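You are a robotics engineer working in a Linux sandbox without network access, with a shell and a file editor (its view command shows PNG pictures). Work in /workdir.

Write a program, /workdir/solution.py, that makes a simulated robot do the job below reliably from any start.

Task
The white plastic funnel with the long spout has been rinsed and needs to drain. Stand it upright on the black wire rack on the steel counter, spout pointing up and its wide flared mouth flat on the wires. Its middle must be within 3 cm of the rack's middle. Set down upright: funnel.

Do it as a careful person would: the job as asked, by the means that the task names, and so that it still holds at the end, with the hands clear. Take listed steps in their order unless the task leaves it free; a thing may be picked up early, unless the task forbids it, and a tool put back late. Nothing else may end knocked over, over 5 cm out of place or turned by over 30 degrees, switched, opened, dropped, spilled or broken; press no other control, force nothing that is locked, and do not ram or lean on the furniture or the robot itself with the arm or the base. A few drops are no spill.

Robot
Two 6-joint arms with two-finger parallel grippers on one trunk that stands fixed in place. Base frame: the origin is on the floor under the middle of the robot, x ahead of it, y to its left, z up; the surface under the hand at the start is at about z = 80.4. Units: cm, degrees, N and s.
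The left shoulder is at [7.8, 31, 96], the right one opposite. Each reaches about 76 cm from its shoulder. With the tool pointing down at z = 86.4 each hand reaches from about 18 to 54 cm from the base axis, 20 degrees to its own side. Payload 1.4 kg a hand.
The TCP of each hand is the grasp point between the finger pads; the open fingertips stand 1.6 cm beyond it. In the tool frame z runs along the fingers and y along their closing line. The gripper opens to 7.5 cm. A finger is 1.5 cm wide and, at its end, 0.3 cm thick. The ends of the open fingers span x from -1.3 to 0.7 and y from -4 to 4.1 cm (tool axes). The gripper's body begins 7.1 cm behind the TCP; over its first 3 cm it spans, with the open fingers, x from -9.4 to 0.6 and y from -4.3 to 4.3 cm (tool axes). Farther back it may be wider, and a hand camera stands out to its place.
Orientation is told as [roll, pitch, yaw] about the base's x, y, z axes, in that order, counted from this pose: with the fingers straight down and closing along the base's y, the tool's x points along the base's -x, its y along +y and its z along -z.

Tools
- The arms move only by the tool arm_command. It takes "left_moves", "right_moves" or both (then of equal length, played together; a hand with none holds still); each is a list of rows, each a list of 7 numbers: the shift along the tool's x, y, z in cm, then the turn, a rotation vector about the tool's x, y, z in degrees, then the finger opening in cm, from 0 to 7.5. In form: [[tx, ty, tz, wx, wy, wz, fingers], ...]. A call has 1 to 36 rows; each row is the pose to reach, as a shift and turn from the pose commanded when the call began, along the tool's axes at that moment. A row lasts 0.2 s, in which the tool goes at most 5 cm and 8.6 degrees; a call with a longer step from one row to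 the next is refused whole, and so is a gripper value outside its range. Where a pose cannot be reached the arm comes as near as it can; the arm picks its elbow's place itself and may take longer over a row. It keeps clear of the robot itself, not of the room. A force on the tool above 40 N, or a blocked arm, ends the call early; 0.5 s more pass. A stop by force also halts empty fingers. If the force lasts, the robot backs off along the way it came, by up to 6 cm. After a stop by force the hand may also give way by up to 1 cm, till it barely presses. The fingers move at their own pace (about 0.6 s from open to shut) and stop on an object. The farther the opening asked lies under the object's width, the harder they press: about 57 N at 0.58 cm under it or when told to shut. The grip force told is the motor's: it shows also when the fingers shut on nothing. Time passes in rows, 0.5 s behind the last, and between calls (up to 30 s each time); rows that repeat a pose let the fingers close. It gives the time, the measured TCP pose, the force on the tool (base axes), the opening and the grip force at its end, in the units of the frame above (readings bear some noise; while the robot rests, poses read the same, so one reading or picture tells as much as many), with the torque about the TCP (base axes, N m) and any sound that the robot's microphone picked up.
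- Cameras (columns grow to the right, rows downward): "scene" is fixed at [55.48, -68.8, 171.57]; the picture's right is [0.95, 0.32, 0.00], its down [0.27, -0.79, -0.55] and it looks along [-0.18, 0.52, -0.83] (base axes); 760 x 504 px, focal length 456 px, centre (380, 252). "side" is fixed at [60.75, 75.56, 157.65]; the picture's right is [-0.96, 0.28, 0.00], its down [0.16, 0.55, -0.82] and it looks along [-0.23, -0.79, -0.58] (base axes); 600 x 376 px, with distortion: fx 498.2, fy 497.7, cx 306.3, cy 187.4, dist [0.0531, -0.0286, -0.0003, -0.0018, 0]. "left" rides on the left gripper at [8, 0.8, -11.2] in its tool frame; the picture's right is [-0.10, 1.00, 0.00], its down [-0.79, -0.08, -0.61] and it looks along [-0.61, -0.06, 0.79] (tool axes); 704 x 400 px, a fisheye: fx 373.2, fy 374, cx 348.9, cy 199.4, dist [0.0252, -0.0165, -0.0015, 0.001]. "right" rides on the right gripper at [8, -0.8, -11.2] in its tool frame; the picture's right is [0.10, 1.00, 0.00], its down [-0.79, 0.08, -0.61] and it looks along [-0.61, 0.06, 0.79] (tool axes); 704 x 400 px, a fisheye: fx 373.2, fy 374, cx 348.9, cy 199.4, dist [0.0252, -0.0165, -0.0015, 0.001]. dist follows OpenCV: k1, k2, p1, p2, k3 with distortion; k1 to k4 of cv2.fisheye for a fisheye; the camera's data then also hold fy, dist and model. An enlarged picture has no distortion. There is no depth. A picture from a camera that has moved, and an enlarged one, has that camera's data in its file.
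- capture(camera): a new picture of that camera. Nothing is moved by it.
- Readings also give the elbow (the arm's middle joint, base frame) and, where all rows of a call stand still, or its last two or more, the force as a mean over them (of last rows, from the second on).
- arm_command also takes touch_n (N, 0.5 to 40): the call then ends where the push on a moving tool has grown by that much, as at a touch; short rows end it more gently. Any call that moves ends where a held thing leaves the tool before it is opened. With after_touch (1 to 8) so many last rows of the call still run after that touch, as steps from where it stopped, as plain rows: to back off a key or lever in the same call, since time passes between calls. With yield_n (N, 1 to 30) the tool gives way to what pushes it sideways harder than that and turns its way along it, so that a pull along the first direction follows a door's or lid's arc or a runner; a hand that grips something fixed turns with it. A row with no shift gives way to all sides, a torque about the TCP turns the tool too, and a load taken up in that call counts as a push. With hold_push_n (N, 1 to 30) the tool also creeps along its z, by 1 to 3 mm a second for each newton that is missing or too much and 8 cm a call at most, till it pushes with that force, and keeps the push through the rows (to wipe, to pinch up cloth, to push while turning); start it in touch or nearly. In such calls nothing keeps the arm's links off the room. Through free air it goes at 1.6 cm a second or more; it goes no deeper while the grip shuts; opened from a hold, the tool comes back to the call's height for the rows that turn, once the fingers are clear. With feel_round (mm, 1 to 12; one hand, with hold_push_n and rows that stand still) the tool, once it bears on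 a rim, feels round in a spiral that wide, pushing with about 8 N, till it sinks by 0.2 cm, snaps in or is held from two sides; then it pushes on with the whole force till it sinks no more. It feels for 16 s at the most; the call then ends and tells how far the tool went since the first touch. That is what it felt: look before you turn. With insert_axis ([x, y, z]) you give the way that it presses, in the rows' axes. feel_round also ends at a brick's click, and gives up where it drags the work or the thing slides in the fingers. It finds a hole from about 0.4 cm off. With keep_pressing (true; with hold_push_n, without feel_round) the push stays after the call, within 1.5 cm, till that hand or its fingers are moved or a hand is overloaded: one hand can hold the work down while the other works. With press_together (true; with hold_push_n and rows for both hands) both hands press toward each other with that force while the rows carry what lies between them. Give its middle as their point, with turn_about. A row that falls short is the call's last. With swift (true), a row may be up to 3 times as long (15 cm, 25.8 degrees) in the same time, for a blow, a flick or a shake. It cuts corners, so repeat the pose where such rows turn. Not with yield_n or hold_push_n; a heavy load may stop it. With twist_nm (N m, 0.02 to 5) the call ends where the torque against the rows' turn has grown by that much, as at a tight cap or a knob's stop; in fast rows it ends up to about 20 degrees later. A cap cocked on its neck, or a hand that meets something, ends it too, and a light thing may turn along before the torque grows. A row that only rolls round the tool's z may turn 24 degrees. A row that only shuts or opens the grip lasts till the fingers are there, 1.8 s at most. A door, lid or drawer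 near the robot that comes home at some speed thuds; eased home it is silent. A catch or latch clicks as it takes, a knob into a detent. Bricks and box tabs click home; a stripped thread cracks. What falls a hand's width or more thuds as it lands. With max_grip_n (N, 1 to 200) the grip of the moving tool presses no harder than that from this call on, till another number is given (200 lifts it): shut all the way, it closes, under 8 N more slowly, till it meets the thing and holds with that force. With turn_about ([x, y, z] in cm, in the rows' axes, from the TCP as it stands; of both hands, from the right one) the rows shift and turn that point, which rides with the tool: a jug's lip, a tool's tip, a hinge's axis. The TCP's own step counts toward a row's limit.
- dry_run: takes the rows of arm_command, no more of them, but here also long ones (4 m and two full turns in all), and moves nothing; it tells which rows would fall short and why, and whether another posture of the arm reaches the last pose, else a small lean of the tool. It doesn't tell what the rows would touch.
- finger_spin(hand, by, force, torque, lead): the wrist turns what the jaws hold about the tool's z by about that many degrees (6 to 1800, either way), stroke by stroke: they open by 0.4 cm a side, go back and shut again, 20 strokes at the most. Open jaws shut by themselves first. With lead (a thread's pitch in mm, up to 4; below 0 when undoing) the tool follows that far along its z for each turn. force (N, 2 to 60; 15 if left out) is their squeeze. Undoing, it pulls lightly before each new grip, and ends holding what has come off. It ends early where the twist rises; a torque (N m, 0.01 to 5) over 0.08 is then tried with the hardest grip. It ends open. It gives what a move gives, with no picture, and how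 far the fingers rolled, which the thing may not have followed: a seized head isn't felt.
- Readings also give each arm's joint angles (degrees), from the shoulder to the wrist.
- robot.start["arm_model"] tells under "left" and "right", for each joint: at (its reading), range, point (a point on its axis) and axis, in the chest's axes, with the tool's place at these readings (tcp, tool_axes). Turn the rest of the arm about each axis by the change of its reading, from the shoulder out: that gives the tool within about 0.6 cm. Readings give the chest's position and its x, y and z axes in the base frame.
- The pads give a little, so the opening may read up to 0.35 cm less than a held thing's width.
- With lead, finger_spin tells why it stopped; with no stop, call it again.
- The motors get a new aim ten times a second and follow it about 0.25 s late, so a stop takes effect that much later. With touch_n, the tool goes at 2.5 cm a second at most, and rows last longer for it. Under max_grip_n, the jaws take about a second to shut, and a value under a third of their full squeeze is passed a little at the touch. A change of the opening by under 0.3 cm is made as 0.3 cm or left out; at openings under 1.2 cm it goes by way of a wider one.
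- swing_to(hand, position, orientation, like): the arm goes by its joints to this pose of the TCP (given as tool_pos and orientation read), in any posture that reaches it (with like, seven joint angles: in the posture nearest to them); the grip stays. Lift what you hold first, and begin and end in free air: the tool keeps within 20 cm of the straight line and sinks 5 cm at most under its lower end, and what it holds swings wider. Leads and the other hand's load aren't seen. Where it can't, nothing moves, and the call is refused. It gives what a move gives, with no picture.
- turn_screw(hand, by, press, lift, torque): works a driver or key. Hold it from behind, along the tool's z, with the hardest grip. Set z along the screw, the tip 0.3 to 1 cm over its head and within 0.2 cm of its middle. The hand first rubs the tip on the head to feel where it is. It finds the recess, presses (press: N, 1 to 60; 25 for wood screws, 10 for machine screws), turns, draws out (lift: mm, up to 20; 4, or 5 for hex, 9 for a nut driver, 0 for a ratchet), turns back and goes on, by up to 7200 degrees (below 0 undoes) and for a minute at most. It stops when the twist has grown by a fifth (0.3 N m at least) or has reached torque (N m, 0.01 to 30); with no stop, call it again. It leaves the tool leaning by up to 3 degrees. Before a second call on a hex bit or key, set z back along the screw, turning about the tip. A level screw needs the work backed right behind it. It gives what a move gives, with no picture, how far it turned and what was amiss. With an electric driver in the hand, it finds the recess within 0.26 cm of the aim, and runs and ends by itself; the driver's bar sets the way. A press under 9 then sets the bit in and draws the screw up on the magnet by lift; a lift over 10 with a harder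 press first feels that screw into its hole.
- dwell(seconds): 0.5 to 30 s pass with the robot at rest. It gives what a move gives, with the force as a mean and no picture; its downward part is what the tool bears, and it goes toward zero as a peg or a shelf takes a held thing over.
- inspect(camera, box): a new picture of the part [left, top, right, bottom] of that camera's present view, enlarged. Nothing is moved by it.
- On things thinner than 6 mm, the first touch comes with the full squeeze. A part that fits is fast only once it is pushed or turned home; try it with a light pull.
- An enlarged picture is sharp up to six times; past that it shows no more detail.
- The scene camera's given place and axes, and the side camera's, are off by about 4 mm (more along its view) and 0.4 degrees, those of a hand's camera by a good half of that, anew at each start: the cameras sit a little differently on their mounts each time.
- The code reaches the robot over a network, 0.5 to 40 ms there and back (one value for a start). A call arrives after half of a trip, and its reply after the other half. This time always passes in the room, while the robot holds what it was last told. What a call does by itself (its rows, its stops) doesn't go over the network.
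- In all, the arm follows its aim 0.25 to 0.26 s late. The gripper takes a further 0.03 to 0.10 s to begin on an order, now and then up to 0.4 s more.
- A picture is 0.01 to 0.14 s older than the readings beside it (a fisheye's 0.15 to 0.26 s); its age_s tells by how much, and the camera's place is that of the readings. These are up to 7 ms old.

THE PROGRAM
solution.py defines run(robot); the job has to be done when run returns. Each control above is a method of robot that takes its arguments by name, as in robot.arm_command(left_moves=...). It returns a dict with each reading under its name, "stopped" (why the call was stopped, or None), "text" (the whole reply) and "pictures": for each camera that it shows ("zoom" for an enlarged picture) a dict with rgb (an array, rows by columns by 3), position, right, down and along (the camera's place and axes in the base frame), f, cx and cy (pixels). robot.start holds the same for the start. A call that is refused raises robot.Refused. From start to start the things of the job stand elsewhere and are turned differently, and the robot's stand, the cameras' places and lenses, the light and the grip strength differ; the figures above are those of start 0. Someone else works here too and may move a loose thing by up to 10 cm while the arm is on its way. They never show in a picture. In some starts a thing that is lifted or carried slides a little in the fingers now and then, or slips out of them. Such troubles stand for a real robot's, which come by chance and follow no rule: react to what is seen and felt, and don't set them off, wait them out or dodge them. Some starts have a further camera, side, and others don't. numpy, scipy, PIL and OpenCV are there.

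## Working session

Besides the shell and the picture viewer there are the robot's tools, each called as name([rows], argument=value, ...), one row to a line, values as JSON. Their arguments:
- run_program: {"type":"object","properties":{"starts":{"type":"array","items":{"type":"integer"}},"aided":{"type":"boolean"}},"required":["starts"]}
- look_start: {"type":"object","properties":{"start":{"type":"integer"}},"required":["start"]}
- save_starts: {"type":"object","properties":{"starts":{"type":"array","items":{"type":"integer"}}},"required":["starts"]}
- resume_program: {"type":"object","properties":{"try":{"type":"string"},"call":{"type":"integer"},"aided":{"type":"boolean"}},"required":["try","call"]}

Start 0 reads:
clock: 0.0
left_tool_pos: [27.61, 44.32, 102.17]
left_orientation: [0.6, 0.0, 0.1]
left_wrist_force: [1.2, 0.2, -0.3]
left_moment: [0.02, 0.0, -0.01]
left_grip_width: 7.49
left_gripper_force: 0.0
left_joint angles: [-28.6, 5.7, 0.0, 89.0, 84.9, 90.5, -28.4]
left_elbow: [10.12, 32.21, 122.3]
right_tool_pos: [28.43, -17.52, 102.36]
right_orientation: [0.1, -0.2, 0.1]
right_wrist_force: [0.1, 0.8, 0.0]
right_moment: [0.01, 0.01, 0.0]
right_grip_width: 7.49
right_gripper_force: 0.1
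right_joint angles: [24.9, 5.6, 0.0, 88.7, 85.4, 90.0, 24.8]
right_elbow: [10.22, -28.08, 122.29]
chest position: [-0.0, 0.01, 96.01]
chest axes: [[1.0, -0.0002, 0.0], [0.0002, 1.0, 0.0], [0.0, 0.0, 1.0]]
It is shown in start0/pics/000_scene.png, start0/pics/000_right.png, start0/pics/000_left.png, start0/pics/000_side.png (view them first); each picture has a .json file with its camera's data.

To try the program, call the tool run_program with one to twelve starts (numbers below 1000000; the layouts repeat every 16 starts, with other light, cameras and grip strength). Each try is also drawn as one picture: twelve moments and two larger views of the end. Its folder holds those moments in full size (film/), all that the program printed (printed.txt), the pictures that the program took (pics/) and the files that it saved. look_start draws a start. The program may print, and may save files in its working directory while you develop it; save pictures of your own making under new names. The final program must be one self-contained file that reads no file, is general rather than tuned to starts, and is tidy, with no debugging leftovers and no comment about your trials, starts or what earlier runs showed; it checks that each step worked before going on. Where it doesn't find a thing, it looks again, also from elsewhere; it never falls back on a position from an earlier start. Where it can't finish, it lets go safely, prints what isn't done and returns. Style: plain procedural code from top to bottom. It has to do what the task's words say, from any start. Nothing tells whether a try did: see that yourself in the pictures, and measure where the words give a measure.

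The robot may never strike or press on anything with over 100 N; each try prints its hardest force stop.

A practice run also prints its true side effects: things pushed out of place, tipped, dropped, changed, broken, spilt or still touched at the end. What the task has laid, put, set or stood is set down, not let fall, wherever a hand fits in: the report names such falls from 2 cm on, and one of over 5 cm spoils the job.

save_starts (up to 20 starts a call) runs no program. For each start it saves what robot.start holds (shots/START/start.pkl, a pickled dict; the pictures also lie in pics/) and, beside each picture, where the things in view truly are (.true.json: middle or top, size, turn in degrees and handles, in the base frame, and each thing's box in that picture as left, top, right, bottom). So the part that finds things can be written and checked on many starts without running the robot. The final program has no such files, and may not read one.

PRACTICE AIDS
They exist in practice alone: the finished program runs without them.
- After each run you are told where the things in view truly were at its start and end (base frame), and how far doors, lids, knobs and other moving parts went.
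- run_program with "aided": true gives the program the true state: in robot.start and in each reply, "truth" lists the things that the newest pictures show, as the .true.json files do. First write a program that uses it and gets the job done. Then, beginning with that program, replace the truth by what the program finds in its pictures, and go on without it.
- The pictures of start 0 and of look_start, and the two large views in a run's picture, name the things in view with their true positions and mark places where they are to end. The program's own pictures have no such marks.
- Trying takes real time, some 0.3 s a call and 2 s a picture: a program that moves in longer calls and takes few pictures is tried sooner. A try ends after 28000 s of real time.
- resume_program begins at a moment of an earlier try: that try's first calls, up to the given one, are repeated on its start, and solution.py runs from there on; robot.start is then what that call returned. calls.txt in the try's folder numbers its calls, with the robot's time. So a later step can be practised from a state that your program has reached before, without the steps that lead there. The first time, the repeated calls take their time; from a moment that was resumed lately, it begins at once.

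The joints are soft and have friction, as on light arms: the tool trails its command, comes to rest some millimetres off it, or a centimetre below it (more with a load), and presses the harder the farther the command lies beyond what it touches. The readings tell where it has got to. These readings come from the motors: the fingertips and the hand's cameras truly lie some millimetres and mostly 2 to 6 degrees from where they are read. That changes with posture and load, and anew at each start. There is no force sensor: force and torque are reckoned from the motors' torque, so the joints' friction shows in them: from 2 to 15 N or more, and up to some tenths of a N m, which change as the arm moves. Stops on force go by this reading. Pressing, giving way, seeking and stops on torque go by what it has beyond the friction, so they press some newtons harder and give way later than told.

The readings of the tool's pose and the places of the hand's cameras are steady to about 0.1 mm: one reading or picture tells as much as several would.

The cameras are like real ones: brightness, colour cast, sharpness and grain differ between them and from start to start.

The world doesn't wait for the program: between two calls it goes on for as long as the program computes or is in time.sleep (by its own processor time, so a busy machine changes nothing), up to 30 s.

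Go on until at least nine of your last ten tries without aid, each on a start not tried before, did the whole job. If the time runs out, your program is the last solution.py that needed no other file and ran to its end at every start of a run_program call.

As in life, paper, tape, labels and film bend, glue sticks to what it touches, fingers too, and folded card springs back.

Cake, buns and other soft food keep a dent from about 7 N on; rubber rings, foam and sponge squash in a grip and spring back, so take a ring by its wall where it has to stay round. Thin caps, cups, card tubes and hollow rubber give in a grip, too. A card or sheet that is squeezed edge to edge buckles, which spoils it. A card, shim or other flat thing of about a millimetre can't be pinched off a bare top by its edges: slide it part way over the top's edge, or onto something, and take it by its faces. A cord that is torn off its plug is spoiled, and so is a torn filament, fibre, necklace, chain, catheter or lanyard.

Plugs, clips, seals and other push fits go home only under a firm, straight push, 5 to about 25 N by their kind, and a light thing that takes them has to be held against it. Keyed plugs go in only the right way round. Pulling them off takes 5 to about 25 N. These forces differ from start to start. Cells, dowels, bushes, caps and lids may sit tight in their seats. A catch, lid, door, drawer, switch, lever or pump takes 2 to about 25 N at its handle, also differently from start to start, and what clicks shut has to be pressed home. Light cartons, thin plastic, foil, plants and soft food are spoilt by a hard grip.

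```bash
cd /workdir; ls -laR . | head -50; cat start0/pics/*.json; nproc; free -g; python3 -c "import cv2, scipy, numpy; print(cv2.__version__, scipy.__version__, numpy.__version__)"; pip list 2>/dev/null
```

```text
.:
total 16
drwxr-xr-x  4 agent agent 4096 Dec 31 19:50 .
drwxr-xr-x 22 root  root  4096 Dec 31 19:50 ..
drwxr-xr-x  2 agent agent 4096 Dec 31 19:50 pics
drwxr-xr-x  3 agent agent 4096 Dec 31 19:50 start0

./pics:
total 8
drwxr-xr-x 2 agent agent 4096 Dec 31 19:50 .
drwxr-xr-x 4 agent agent 4096 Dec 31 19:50 ..

./start0:
total 12
drwxr-xr-x 3 agent agent 4096 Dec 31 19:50 .
drwxr-xr-x 4 agent agent 4096 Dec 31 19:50 ..
drwxr-xr-x 2 agent agent 4096 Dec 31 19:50 pics

./start0/pics:
total 1580
drwxr-xr-x 2 agent agent   4096 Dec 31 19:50 .
drwxr-xr-x 3 agent agent   4096 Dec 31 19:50 ..
-rw-r--r-- 1 agent agent    271 Jan  1  1970 000_left.json
-rw-r--r-- 1 agent agent 302589 Jan  1  1970 000_left.png
-rw-r--r-- 1 agent agent    273 Jan  1  1970 000_right.json
-rw-r--r-- 1 agent agent 402981 Jan  1  1970 000_right.png
-rw-r--r-- 1 agent agent    195 Jan  1  1970 000_scene.json
-rw-r--r-- 1 agent agent 525451 Jan  1  1970 000_scene.png
-rw-r--r-- 1 agent agent    275 Jan  1  1970 000_side.json
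-rw-r--r-- 1 agent agent 352456 Jan  1  1970 000_side.png
{"position": [19.68, 44.89, 113.31], "right": [0.094, 0.9955, 0.0094], "down": [0.7872, -0.0801, 0.6114], "along": [0.6094, -0.0501, -0.7913], "f": 373.2, "cx": 348.9, "cy": 199.4, "fy": 374.0, "dist": [0.0252, -0.0165, -0.0015, 0.001], "model": "fisheye", "age_s": 0.18}{"position": [20.52, -18.34, 113.64], "right": [-0.1011, 0.9949, 0.0014], "down": [0.7848, 0.0788, 0.6147], "along": [0.6114, 0.0633, -0.7888], "f": 373.2, "cx": 348.9, "cy": 199.4, "fy": 374.0, "dist": [0.0252, -0.0165, -0.0015, 0.001], "model": "fisheye", "age_s": 0.184}{"position": [55.48, -68.8, 171.57], "right": [0.9473, 0.3205, 0.0], "down": [0.2673, -0.7902, -0.5515], "along": [-0.1767, 0.5224, -0.8342], "f": 455.5, "cx": 380.0, "cy": 252.0, "age_s": 0.112}{"position": [60.75, 75.56, 157.65], "right": [-0.9612, 0.2758, 0.0], "down": [0.159, 0.5542, -0.8171], "along": [-0.2254, -0.7854, -0.5766], "f": 498.2, "cx": 306.3, "cy": 187.4, "fy": 497.7, "dist": [0.0531, -0.0286, -0.0003, -0.0018, 0], "model": "radial", "age_s": 0.112}2
               total        used        free      shared  buff/cache   available
Mem:               3           0           3           0           0           3
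Swap:              0           0           0
4.12.0 1.16.1 2.3.5
```

View /workdir/start0/pics/000_scene.png

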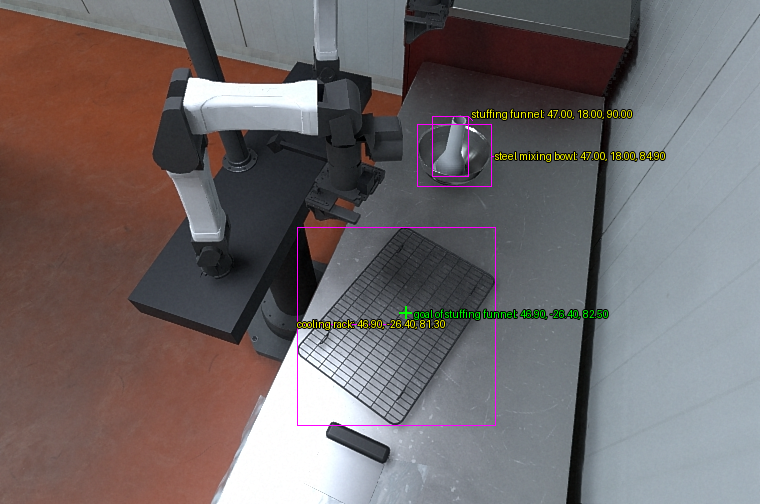

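View /workdir/start0/pics/000_right.png

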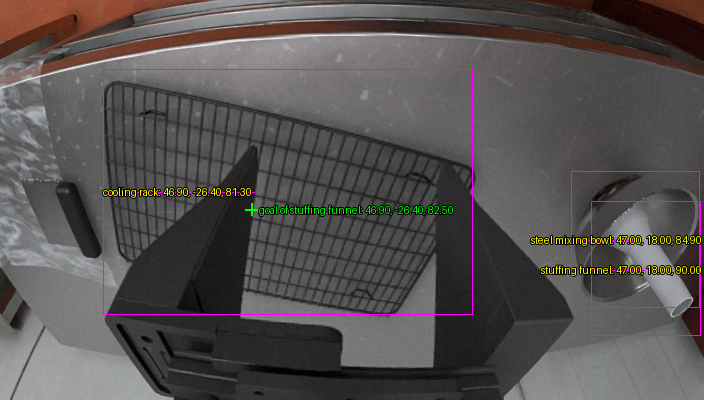

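View /workdir/start0/pics/000_left.png

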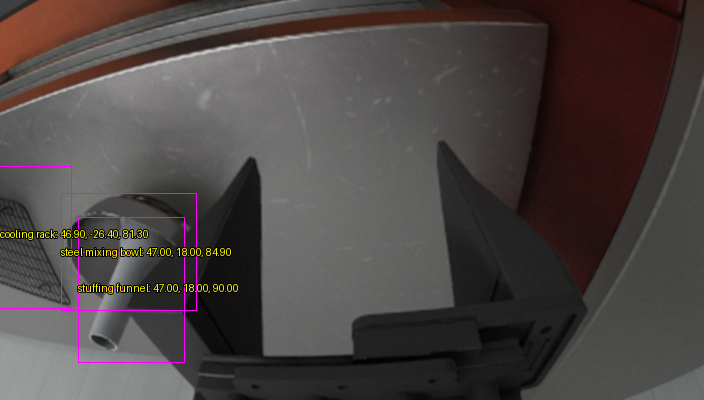

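View /workdir/start0/pics/000_side.png

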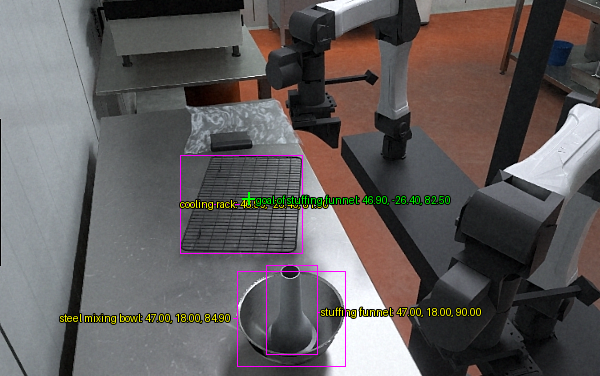

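save_starts(starts=[0,1,2,3,4,5,6,7,8,9,10,11,12,13,14,15])

```text
shots/0: start.pkl, pics/000_scene.true.json, pics/000_right.true.json, pics/000_left.true.json, pics/000_side.true.json
shots/1: start.pkl, pics/000_scene.true.json, pics/000_right.true.json, pics/000_left.true.json, pics/000_side.true.json
shots/2: start.pkl, pics/000_scene.true.json, pics/000_right.true.json, pics/000_left.true.json, pics/000_side.true.json
shots/3: start.pkl, pics/000_scene.true.json, pics/000_right.true.json, pics/000_left.true.json, pics/000_side.true.json
shots/4: start.pkl, pics/000_scene.true.json, pics/000_right.true.json, pics/000_left.true.json, pics/000_side.true.json
shots/5: start.pkl, pics/000_scene.true.json, pics/000_right.true.json, pics/000_left.true.json, pics/000_side.true.json
shots/6: start.pkl, pics/000_scene.true.json, pics/000_right.true.json, pics/000_left.true.json, pics/000_side.true.json
shots/7: start.pkl, pics/000_scene.true.json, pics/000_right.true.json, pics/000_left.true.json, pics/000_side.true.json
shots/8: start.pkl, pics/000_scene.true.json, pics/000_right.true.json, pics/000_left.true.json, pics/000_side.true.json
shots/9: start.pkl, pics/000_scene.true.json, pics/000_right.true.json, pics/000_left.true.json, pics/000_side.true.json
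shots/10: start.pkl, pics/000_scene.true.json, pics/000_right.true.json, pics/000_left.true.json, pics/000_side.true.json
shots/11: start.pkl, pics/000_scene.true.json, pics/000_right.true.json, pics/000_left.true.json, pics/000_side.true.json
shots/12: start.pkl, pics/000_scene.true.json, pics/000_right.true.json, pics/000_left.true.json, pics/000_side.true.json
shots/13: start.pkl, pics/000_scene.true.json, pics/000_right.true.json, pics/000_left.true.json, pics/000_side.true.json
shots/14: start.pkl, pics/000_scene.true.json, pics/000_right.true.json, pics/000_left.true.json, pics/000_side.true.json
shots/15: start.pkl, pics/000_scene.true.json, pics/000_right.true.json, pics/000_left.true.json, pics/000_side.true.json
```

```bash
cd /workdir; ls -R shots | head -40
```

```text
shots:
0
1
10
11
12
13
14
15
2
3
4
5
6
7
8
9

shots/0:
pics
start.pkl

shots/0/pics:
000_left.json
000_left.png
000_left.true.json
000_right.json
000_right.png
000_right.true.json
000_scene.json
000_scene.png
000_scene.true.json
000_side.json
000_side.png
000_side.true.json

shots/1:
pics
start.pkl
```

```bash
cd /workdir; cat shots/0/pics/000_scene.true.json; echo; python3 -c "
import pickle,numpy as np
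s=pickle.load(open('shots/0/start.pkl','rb'))
for k,v in s.items():
    if k=='pictures':
        for c,p in v.items(): print(c,{a:(b if a!='rgb' else b.shape) for a,b in p.items()})
    else: print(k,repr(v))
"
python3 -c "
import pickle,json
for i in range(16):
    s=pickle.load(open(f'shots/{i}/start.pkl','rb'))
    print(i,list(s['pictures']),s['left_tool_pos'],s['right_tool_pos'],s['chest position'],s['pictures']['scene']['position'])
    print(json.load(open(f'shots/{i}/pics/000_scene.true.json')))
"
```

```text
{"time_s": 0.0, "things": [{"name": "stuffing funnel", "centre": [47.0, 18.0, 90.0], "size": [9.4, 9.4, 17.0], "yaw": -90.0, "tilt": 0, "foot_top_z": [81.5, 98.5], "box": [432, 116, 468, 176]}, {"name": "cooling rack", "centre": [46.9, -26.4, 81.3], "size": [40.0, 26.0, 1.8], "yaw": 73.0, "tilt": 0, "foot_top_z": [80.4, 82.2], "box": [297, 227, 495, 425]}, {"name": "steel mixing bowl", "centre": [47.0, 18.0, 84.9], "size": [18.7, 18.4, 9.0], "yaw": -90.0, "tilt": 0, "foot_top_z": [80.4, 89.4], "box": [417, 124, 491, 186]}]}
stopped None
text 'clock: 0.0\nleft_tool_pos: [27.61, 44.32, 102.17]\nleft_orientation: [0.6, 0.0, 0.1]\nleft_wrist_force: [1.2, 0.2, -0.3]\nleft_moment: [0.02, 0.0, -0.01]\nleft_grip_width: 7.49\nleft_gripper_force: 0.0\nleft_joint angles: [-28.6, 5.7, 0.0, 89.0, 84.9, 90.5, -28.4]\nleft_elbow: [10.12, 32.21, 122.3]\nright_tool_pos: [28.43, -17.52, 102.36]\nright_orientation: [0.1, -0.2, 0.1]\nright_wrist_force: [0.1, 0.8, 0.0]\nright_moment: [0.01, 0.01, 0.0]\nright_grip_width: 7.49\nright_gripper_force: 0.1\nright_joint angles: [24.9, 5.6, 0.0, 88.7, 85.4, 90.0, 24.8]\nright_elbow: [10.22, -28.08, 122.29]\nchest position: [-0.0, 0.01, 96.01]\nchest axes: [[1.0, -0.0002, 0.0], [0.0002, 1.0, 0.0], [0.0, 0.0, 1.0]]'
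clock 0.0
left_tool_pos [27.61, 44.32, 102.17]
left_orientation [0.6, 0.0, 0.1]
left_wrist_force [1.2, 0.2, -0.3]
left_moment [0.02, 0.0, -0.01]
left_grip_width 7.49
left_gripper_force 0.0
left_joint angles [-28.6, 5.7, 0.0, 89.0, 84.9, 90.5, -28.4]
left_elbow [10.12, 32.21, 122.3]
right_tool_pos [28.43, -17.52, 102.36]
right_orientation [0.1, -0.2, 0.1]
right_wrist_force [0.1, 0.8, 0.0]
right_moment [0.01, 0.01, 0.0]
right_grip_width 7.49
right_gripper_force 0.1
right_joint angles [24.9, 5.6, 0.0, 88.7, 85.4, 90.0, 24.8]
right_elbow [10.22, -28.08, 122.29]
chest position [-0.0, 0.01, 96.01]
chest axes [[1.0, -0.0002, 0.0], [0.0002, 1.0, 0.0], [0.0, 0.0, 1.0]]
scene {'position': array([ 55.48, -68.8 , 171.57]), 'right': array([0.9473, 0.3205, 0.    ]), 'down': array([ 0.2673, -0.7902, -0.5515]), 'along': array([-0.1767,  0.5224, -0.8342]), 'f': 455.5, 'cx': 380.0, 'cy': 252.0, 'age_s': 0.112, 'rgb': (504, 760, 3)}
right {'position': array([ 20.52, -18.34, 113.64]), 'right': array([-0.1011,  0.9949,  0.0014]), 'down': array([0.7848, 0.0788, 0.6147]), 'along': array([ 0.6114,  0.0633, -0.7888]), 'f': 373.2, 'cx': 348.9, 'cy': 199.4, 'fy': 374.0, 'dist': array([ 0.0252, -0.0165, -0.0015,  0.001 ]), 'model': 'fisheye', 'age_s': 0.184, 'rgb': (400, 704, 3)}
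left {'position': array([ 19.68,  44.89, 113.31]), 'right': array([0.094 , 0.9955, 0.0094]), 'down': array([ 0.7872, -0.0801,  0.6114]), 'along': array([ 0.6094, -0.0501, -0.7913]), 'f': 373.2, 'cx': 348.9, 'cy': 199.4, 'fy': 374.0, 'dist': array([ 0.0252, -0.0165, -0.0015,  0.001 ]), 'model': 'fisheye', 'age_s': 0.18, 'rgb': (400, 704, 3)}
side {'position': array([ 60.75,  75.56, 157.65]), 'right': array([-0.9612,  0.2758,  0.    ]), 'down': array([ 0.159 ,  0.5542, -0.8171]), 'along': array([-0.2254, -0.7854, -0.5766]), 'f': 498.2, 'cx': 306.3, 'cy': 187.4, 'fy': 497.7, 'dist': array([ 0.0531, -0.0286, -0.0003, -0.0018,  0.    ]), 'model': 'radial', 'age_s': 0.112, 'rgb': (376, 600, 3)}
arm_model {'left': {'at': [-28.58, 5.74, 0.0, 89.02, 84.94, 90.49, -28.44], 'range': [[-148.0, 173.0], [-88.0, 118.0], [0.0, 0.0], [2.0, 175.0], [-88.0, 88.0], [2.0, 178.0], [-118.0, 118.0]], 'point': [[6.0, 30.0, -4.09], [7.76, 30.95, 0.0], [7.76, 30.95, 0.0], [10.08, 32.22, 26.27], [31.95, 44.14, 30.21], [35.46, 46.05, 22.84], [31.99, 44.19, 19.28]], 'axis': [[0.0, 0.0, -1.0], [-0.4784, 0.8781, 0.0], [0.0, 0.0, 0.0], [-0.4784, 0.8781, 0.0], [-0.4784, 0.8781, 0.0], [0.8781, 0.4784, 0.0053], [-0.0006, -0.01, 1.0]], 'slides': [False, False, False, False, False, False, False], 'tcp': [27.6, 44.31, 6.18], 'tool_axes': [[-1.0, -0.0025, -0.0006], [-0.0025, 0.9999, 0.01], [0.0006, 0.01, -1.0]]}, 'right': {'at': [24.94, 5.65, 0.0, 88.67, 85.44, 89.95, 24.79], 'range': [[-148.0, 173.0], [-88.0, 118.0], [0.0, 0.0], [2.0, 175.0], [-88.0, 88.0], [2.0, 178.0], [-118.0, 118.0]], 'point': [[6.0, -30.0, -4.09], [7.81, -29.15, 0.0], [7.81, -29.15, 0.0], [10.17, -28.06, 26.27], [32.73, -17.57, 30.41], [36.34, -15.89, 23.03], [32.77, -17.55, 19.48]], 'axis': [[0.0, 0.0, 1.0], [-0.4216, 0.9068, 0.0], [0.0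, 0.0, 0.0], [-0.4216, 0.9068, 0.0], [-0.4216, 0.9068, 0.0], [-0.9068, -0.4216, -0.0044], [0.0036, 0.0026, -1.0]], 'slides': [False, False, False, False, False, False, False], 'tcp': [28.42, -17.53, 6.37], 'tool_axes': [[-1.0, -0.0026, -0.0036], [-0.0027, 1.0, 0.0026], [0.0036, 0.0026, -1.0]]}}
0 ['scene', 'right', 'left', 'side'] [27.61, 44.32, 102.17] [28.43, -17.52, 102.36] [-0.0, 0.01, 96.01] [ 55.48 -68.8  171.57]
{'time_s': 0.0, 'things': [{'name': 'stuffing funnel', 'centre': [47.0, 18.0, 90.0], 'size': [9.4, 9.4, 17.0], 'yaw': -90.0, 'tilt': 0, 'foot_top_z': [81.5, 98.5], 'box': [432, 116, 468, 176]}, {'name': 'cooling rack', 'centre': [46.9, -26.4, 81.3], 'size': [40.0, 26.0, 1.8], 'yaw': 73.0, 'tilt': 0, 'foot_top_z': [80.4, 82.2], 'box': [297, 227, 495, 425]}, {'name': 'steel mixing bowl', 'centre': [47.0, 18.0, 84.9], 'size': [18.7, 18.4, 9.0], 'yaw': -90.0, 'tilt': 0, 'foot_top_z': [80.4, 89.4], 'box': [417, 124, 491, 186]}]}
1 ['scene', 'right', 'left', 'side'] [25.78, 47.15, 102.2] [25.21, -10.53, 102.34] [-0.0, -0.0, 95.98] [ 61.6   79.72 150.86]
{'time_s': 0.0, 'things': [{'name': 'stuffing funnel', 'centre': [52.0, 23.0, 90.0], 'size': [9.4, 9.4, 17.0], 'yaw': -90.0, 'tilt': 0, 'foot_top_z': [81.5, 98.5], 'box': [285, 374, 362, 504]}, {'name': 'cooling rack', 'centre': [42.0, -19.7, 81.3], 'size': [40.0, 26.0, 1.8], 'yaw': -88.0, 'tilt': 0, 'foot_top_z': [80.4, 82.2], 'box': [236, 216, 434, 368]}, {'name': 'steel mixing bowl', 'centre': [52.0, 23.0, 84.9], 'size': [18.7, 18.4, 9.0], 'yaw': -90.0, 'tilt': 0, 'foot_top_z': [80.4, 89.4], 'box': [239, 386, 401, 504]}]}
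2 ['scene', 'right', 'left', 'side'] [23.19, 50.08, 102.29] [26.47, -6.29, 102.33] [0.01, 0.02, 95.99] [ 45.66 -77.58 195.69]
{'time_s': 0.0, 'things': [{'name': 'stuffing funnel', 'centre': [52.0, 28.0, 90.0], 'size': [9.4, 9.4, 17.0], 'yaw': -90.0, 'tilt': 0, 'foot_top_z': [81.5, 98.5], 'box': [357, 126, 399, 195]}, {'name': 'cooling rack', 'centre': [53.0, -8.9, 81.3], 'size': [40.0, 26.0, 1.8], 'yaw': -74.0, 'tilt': 0, 'foot_top_z': [80.4, 82.2], 'box': [301, 237, 494, 443]}, {'name': 'steel mixing bowl', 'centre': [52.0, 28.0, 84.9], 'size': [18.7, 18.4, 9.0], 'yaw': -90.0, 'tilt': 0, 'foot_top_z': [80.4, 89.4], 'box': [334, 134, 422, 207]}]}
3 ['scene', 'right', 'left', 'side'] [30.67, 30.07, 102.29] [28.65, -16.86, 102.31] [-0.03, 0.01, 95.99] [ 69.18 -72.72 177.42]
{'time_s': 0.0, 'things': [{'name': 'stuffing funnel', 'centre': [67.0, 8.0, 90.0], 'size': [9.4, 9.4, 17.0], 'yaw': -90.0, 'tilt': 0, 'foot_top_z': [81.5, 98.5], 'box': [420, 120, 456, 182]}, {'name': 'cooling rack', 'centre': [66.0, -33.0, 81.3], 'size': [40.0, 26.0, 1.8], 'yaw': 67.0, 'tilt': 0, 'foot_top_z': [80.4, 82.2], 'box': [302, 228, 500, 433]}]}
4 ['scene', 'right', 'left', 'side'] [27.98, 43.78, 102.08] [27.51, -18.7, 102.32] [0.0, 0.0, 96.02] [ 15.64  63.12 165.1 ]
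{'time_s': 0.0, 'things': [{'name': 'stuffing funnel', 'centre': [52.0, 13.0, 90.0], 'size': [9.4, 9.4, 17.0], 'yaw': -90.0, 'tilt': 0, 'foot_top_z': [81.5, 98.5], 'box': [289, 243, 323, 298]}, {'name': 'cooling rack', 'centre': [59.6, -26.0, 81.3], 'size': [40.0, 26.0, 1.8], 'yaw': -105.0, 'tilt': 0, 'foot_top_z': [80.4, 82.2], 'box': [263, 128, 433, 247]}, {'name': 'steel mixing bowl', 'centre': [52.0, 13.0, 84.9], 'size': [18.7, 18.4, 9.0], 'yaw': -90.0, 'tilt': 0, 'foot_top_z': [80.4, 89.4], 'box': [255, 246, 352, 311]}]}
5 ['scene', 'right', 'left', 'side'] [25.66, 46.52, 102.35] [26.63, -8.01, 102.37] [-0.02, -0.0, 95.99] [ 72.62 -69.05 164.15]
{'time_s': 0.0, 'things': [{'name': 'stuffing funnel', 'centre': [57.0, 23.0, 90.0], 'size': [9.4, 9.4, 17.0], 'yaw': -90.0, 'tilt': 0, 'foot_top_z': [81.5, 98.5], 'box': [408, 117, 444, 179]}, {'name': 'cooling rack', 'centre': [62.0, -19.8, 81.3], 'size': [40.0, 26.0, 1.8], 'yaw': 19.0, 'tilt': 0, 'foot_top_z': [80.4, 82.2], 'box': [295, 267, 514, 389]}, {'name': 'steel mixing bowl', 'centre': [57.0, 23.0, 84.9], 'size': [18.7, 18.4, 9.0], 'yaw': -90.0, 'tilt': 0, 'foot_top_z': [80.4, 89.4], 'box': [389, 130, 467, 192]}]}
6 ['scene', 'right', 'left', 'side'] [30.57, 30.1, 102.33] [27.38, -19.03, 102.35] [-0.0, -0.0, 96.02] [  4.6  -64.87 161.76]
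{'time_s': 0.0, 'things': [{'name': 'stuffing funnel', 'centre': [67.0, 13.0, 90.0], 'size': [9.4, 9.4, 17.0], 'yaw': -90.0, 'tilt': 0, 'foot_top_z': [81.5, 98.5], 'box': [309, 145, 357, 225]}, {'name': 'cooling rack', 'centre': [60.4, -30.8, 81.3], 'size': [40.0, 26.0, 1.8], 'yaw': 85.0, 'tilt': 0, 'foot_top_z': [80.4, 82.2], 'box': [347, 274, 660, 504]}, {'name': 'steel mixing bowl', 'centre': [67.0, 13.0, 84.9], 'size': [18.7, 18.4, 9.0], 'yaw': -90.0, 'tilt': 0, 'foot_top_z': [80.4, 89.4], 'box': [294, 164, 384, 246]}]}
7 ['scene', 'right', 'left', 'side'] [25.61, 47.38, 102.28] [29.98, -14.8, 102.39] [-0.0, -0.01, 95.98] [ -3.72 -62.67 204.14]
{'time_s': 0.0, 'things': [{'name': 'stuffing funnel', 'centre': [47.0, 23.0, 90.0], 'size': [9.4, 9.4, 17.0], 'yaw': -90.0, 'tilt': 0, 'foot_top_z': [81.5, 98.5], 'box': [273, 166, 315, 234]}, {'name': 'cooling rack', 'centre': [58.1, -18.3, 81.3], 'size': [40.0, 26.0, 1.8], 'yaw': 137.0, 'tilt': 0, 'foot_top_z': [80.4, 82.2], 'box': [359, 259, 564, 375]}, {'name': 'steel mixing bowl', 'centre': [47.0, 23.0, 84.9], 'size': [18.7, 18.4, 9.0], 'yaw': -90.0, 'tilt': 0, 'foot_top_z': [80.4, 89.4], 'box': [247, 168, 334, 243]}, {'name': 'bench scraper', 'centre': [46.8, -52.8, 81.6], 'size': [12.4, 11.5, 2.2], 'yaw': 176.0, 'tilt': 0, 'foot_top_z': [80.4, 82.7], 'box': [506, 434, 599, 504]}]}
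8 ['scene', 'right', 'left', 'side'] [27.34, 44.78, 102.21] [25.06, -11.13, 102.4] [-0.0, -0.01, 95.99] [ 69.07 -45.65 173.41]
{'time_s': 0.0, 'things': [{'name': 'stuffing funnel', 'centre': [47.0, 13.0, 90.0], 'size': [9.4, 9.4, 17.0], 'yaw': -90.0, 'tilt': 0, 'foot_top_z': [81.5, 98.5], 'box': [466, 166, 514, 241]}, {'name': 'cooling rack', 'centre': [40.1, -19.2, 81.3], 'size': [40.0, 26.0, 1.8], 'yaw': 97.0, 'tilt': 0, 'foot_top_z': [80.4, 82.2], 'box': [243, 208, 468, 434]}, {'name': 'steel mixing bowl', 'centre': [47.0, 13.0, 84.9], 'size': [18.7, 18.4, 9.0], 'yaw': -90.0, 'tilt': 0, 'foot_top_z': [80.4, 89.4], 'box': [448, 165, 543, 248]}]}
9 ['scene', 'right', 'left', 'side'] [23.33, 49.34, 102.26] [25.95, -8.73, 102.35] [-0.0, 0.0, 96.01] [ 76.13 -46.53 174.49]
{'time_s': 0.0, 'things': [{'name': 'stuffing funnel', 'centre': [52.0, 28.0, 90.0], 'size': [9.4, 9.4, 17.0], 'yaw': -90.0, 'tilt': 0, 'foot_top_z': [81.5, 98.5], 'box': [450, 130, 487, 192]}, {'name': 'cooling rack', 'centre': [56.1, -10.1, 81.3], 'size': [40.0, 26.0, 1.8], 'yaw': 150.0, 'tilt': 0, 'foot_top_z': [80.4, 82.2], 'box': [314, 216, 495, 410]}, {'name': 'steel mixing bowl', 'centre': [52.0, 28.0, 84.9], 'size': [18.7, 18.4, 9.0], 'yaw': -90.0, 'tilt': 0, 'foot_top_z': [80.4, 89.4], 'box': [434, 134, 512, 200]}]}
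10 ['scene', 'right', 'left', 'side'] [23.89, 48.83, 102.2] [26.57, -6.49, 102.42] [0.01, 0.01, 96.0] [ 51.39 -80.56 147.12]
{'time_s': 0.0, 'things': [{'name': 'stuffing funnel', 'centre': [57.0, 28.0, 90.0], 'size': [9.4, 9.4, 17.0], 'yaw': -90.0, 'tilt': 0, 'foot_top_z': [81.5, 98.5], 'box': [312, 135, 348, 204]}, {'name': 'cooling rack', 'centre': [62.0, -12.1, 81.3], 'size': [40.0, 26.0, 1.8], 'yaw': -52.0, 'tilt': 0, 'foot_top_z': [80.4, 82.2], 'box': [243, 259, 538, 469]}, {'name': 'steel mixing bowl', 'centre': [57.0, 28.0, 84.9], 'size': [18.7, 18.4, 9.0], 'yaw': -90.0, 'tilt': 0, 'foot_top_z': [80.4, 89.4], 'box': [282, 160, 376, 229]}]}
11 ['scene', 'right', 'left', 'side'] [27.85, 44.14, 102.16] [29.11, -16.12, 102.38] [0.0, 0.01, 96.01] [ 19.83 -62.69 170.56]
{'time_s': 0.0, 'things': [{'name': 'stuffing funnel', 'centre': [62.0, 13.0, 90.0], 'size': [9.4, 9.4, 17.0], 'yaw': -90.0, 'tilt': 0, 'foot_top_z': [81.5, 98.5], 'box': [276, 151, 329, 239]}, {'name': 'cooling rack', 'centre': [62.2, -25.8, 81.3], 'size': [40.0, 26.0, 1.8], 'yaw': 98.0, 'tilt': 0, 'foot_top_z': [80.4, 82.2], 'box': [299, 263, 611, 504]}]}
12 ['scene', 'right', 'left', 'side'] [27.3, 44.68, 102.19] [30.08, -14.71, 102.39] [-0.01, -0.01, 96.0] [ 59.11 -84.03 147.94]
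{'time_s': 0.0, 'things': [{'name': 'stuffing funnel', 'centre': [57.0, 18.0, 90.0], 'size': [9.4, 9.4, 17.0], 'yaw': -90.0, 'tilt': 0, 'foot_top_z': [81.5, 98.5], 'box': [456, 128, 487, 190]}, {'name': 'cooling rack', 'centre': [50.7, -25.5, 81.3], 'size': [40.0, 26.0, 1.8], 'yaw': 96.0, 'tilt': 0, 'foot_top_z': [80.4, 82.2], 'box': [315, 247, 488, 435]}, {'name': 'steel mixing bowl', 'centre': [57.0, 18.0, 84.9], 'size': [18.7, 18.4, 9.0], 'yaw': -90.0, 'tilt': 0, 'foot_top_z': [80.4, 89.4], 'box': [433, 148, 516, 210]}]}
13 ['scene', 'right', 'left', 'side'] [30.93, 24.39, 102.38] [39.65, -29.98, 88.45] [0.01, -0.01, 95.99] [ 15.11 -45.02 164.1 ]
{'time_s': 0.0, 'things': [{'name': 'stuffing funnel', 'centre': [57.0, 28.0, 90.0], 'size': [9.4, 9.4, 17.0], 'yaw': -90.0, 'tilt': 0, 'foot_top_z': [81.5, 98.5], 'box': [312, 129, 356, 203]}, {'name': 'cooling rack', 'centre': [49.7, -10.0, 81.3], 'size': [40.0, 26.0, 1.8], 'yaw': -90.0, 'tilt': 0, 'foot_top_z': [80.4, 82.2], 'box': [300, 239, 556, 477]}, {'name': 'bench scraper', 'centre': [52.4, -47.8, 81.6], 'size': [12.4, 11.5, 2.2], 'yaw': 176.0, 'tilt': 0, 'foot_top_z': [80.4, 82.7], 'box': [553, 462, 641, 504]}, {'name': 'plastic sheet', 'centre': [48.6, -57.5, 79.4], 'corners': [[70.9, -43.4, 81.1], [34.9, -41.0, 74.6], [35.0, -71.7, 77.1], [68.1, -73.3, 82.0]], 'top_z': 82.2, 'own_corners': [[34.9, -41.0, 74.6], [37.8, -71.1, 71.4], [68.1, -73.3, 82.0], [70.9, -43.4, 81.1]], 'lies_open': 0.64, 'box': [622, 421, 723, 504]}, {'name': 'steel mixing bowl', 'centre': [57.0, 28.0, 84.9], 'size': [18.7, 18.4, 9.0], 'yaw': -90.0, 'tilt': 0, 'foot_top_z': [80.4, 89.4], 'box': [285, 141, 378, 217]}]}
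14 ['scene', 'right', 'left', 'side'] [28.47, 43.08, 102.05] [28.46, -17.29, 102.33] [-0.01, -0.02, 96.0] [  14.05 -108.31  181.83]
{'time_s': 0.0, 'things': [{'name': 'stuffing funnel', 'centre': [62.0, 13.0, 90.0], 'size': [9.4, 9.4, 17.0], 'yaw': -90.0, 'tilt': 0, 'foot_top_z': [81.5, 98.5], 'box': [292, 168, 329, 230]}, {'name': 'cooling rack', 'centre': [58.3, -31.2, 81.3], 'size': [40.0, 26.0, 1.8], 'yaw': 128.0, 'tilt': 0, 'foot_top_z': [80.4, 82.2], 'box': [267, 292, 507, 441]}]}
15 ['scene', 'right', 'left', 'side'] [24.25, 48.08, 102.1] [25.98, -8.1, 102.41] [0.01, 0.0, 95.99] [ 56.91  95.37 147.68]
{'time_s': 0.0, 'things': [{'name': 'stuffing funnel', 'centre': [62.0, 28.0, 90.0], 'size': [9.4, 9.4, 17.0], 'yaw': -90.0, 'tilt': 0, 'foot_top_z': [81.5, 98.5], 'box': [309, 341, 382, 463]}, {'name': 'cooling rack', 'centre': [70.1, -13.5, 81.3], 'size': [40.0, 26.0, 1.8], 'yaw': 165.0, 'tilt': 0, 'foot_top_z': [80.4, 82.2], 'box': [182, 242, 432, 344]}]}
```

```bash
cd /workdir; mkdir -p dev; cat > dev/mont.py <<'E'
import sys,cv2,numpy as np
def mont(ims,cols,out,scale=1):
    h=max(i.shape[0] for i in ims);w=max(i.shape[1] for i in ims)
    rows=(len(ims)+cols-1)//cols
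    M=np.zeros((rows*h,cols*w,3),np.uint8)
    for k,i in enumerate(ims):
        if i.ndim==2:i=np.dstack([i]*3)
        M[k//cols*h:k//cols*h+i.shape[0],k%cols*w:k%cols*w+i.shape[1]]=i
    if scale!=1:M=cv2.resize(M,None,fx=scale,fy=scale,interpolation=cv2.INTER_AREA)
    cv2.imwrite(out,M)
E
python3 -c "
import sys;sys.path.insert(0,'dev')
from mont import *
for a in (0,8):
  ims=[]
  for i in range(a,a+8):
    im=cv2.imread(f'shots/{i}/pics/000_scene.png');cv2.putText(im,str(i),(10,30),0,1,(0,255,255),2);ims.append(im)
  mont(ims,3,f'dev/m{a}.png',0.85)
"
```

```text
(no output)
```

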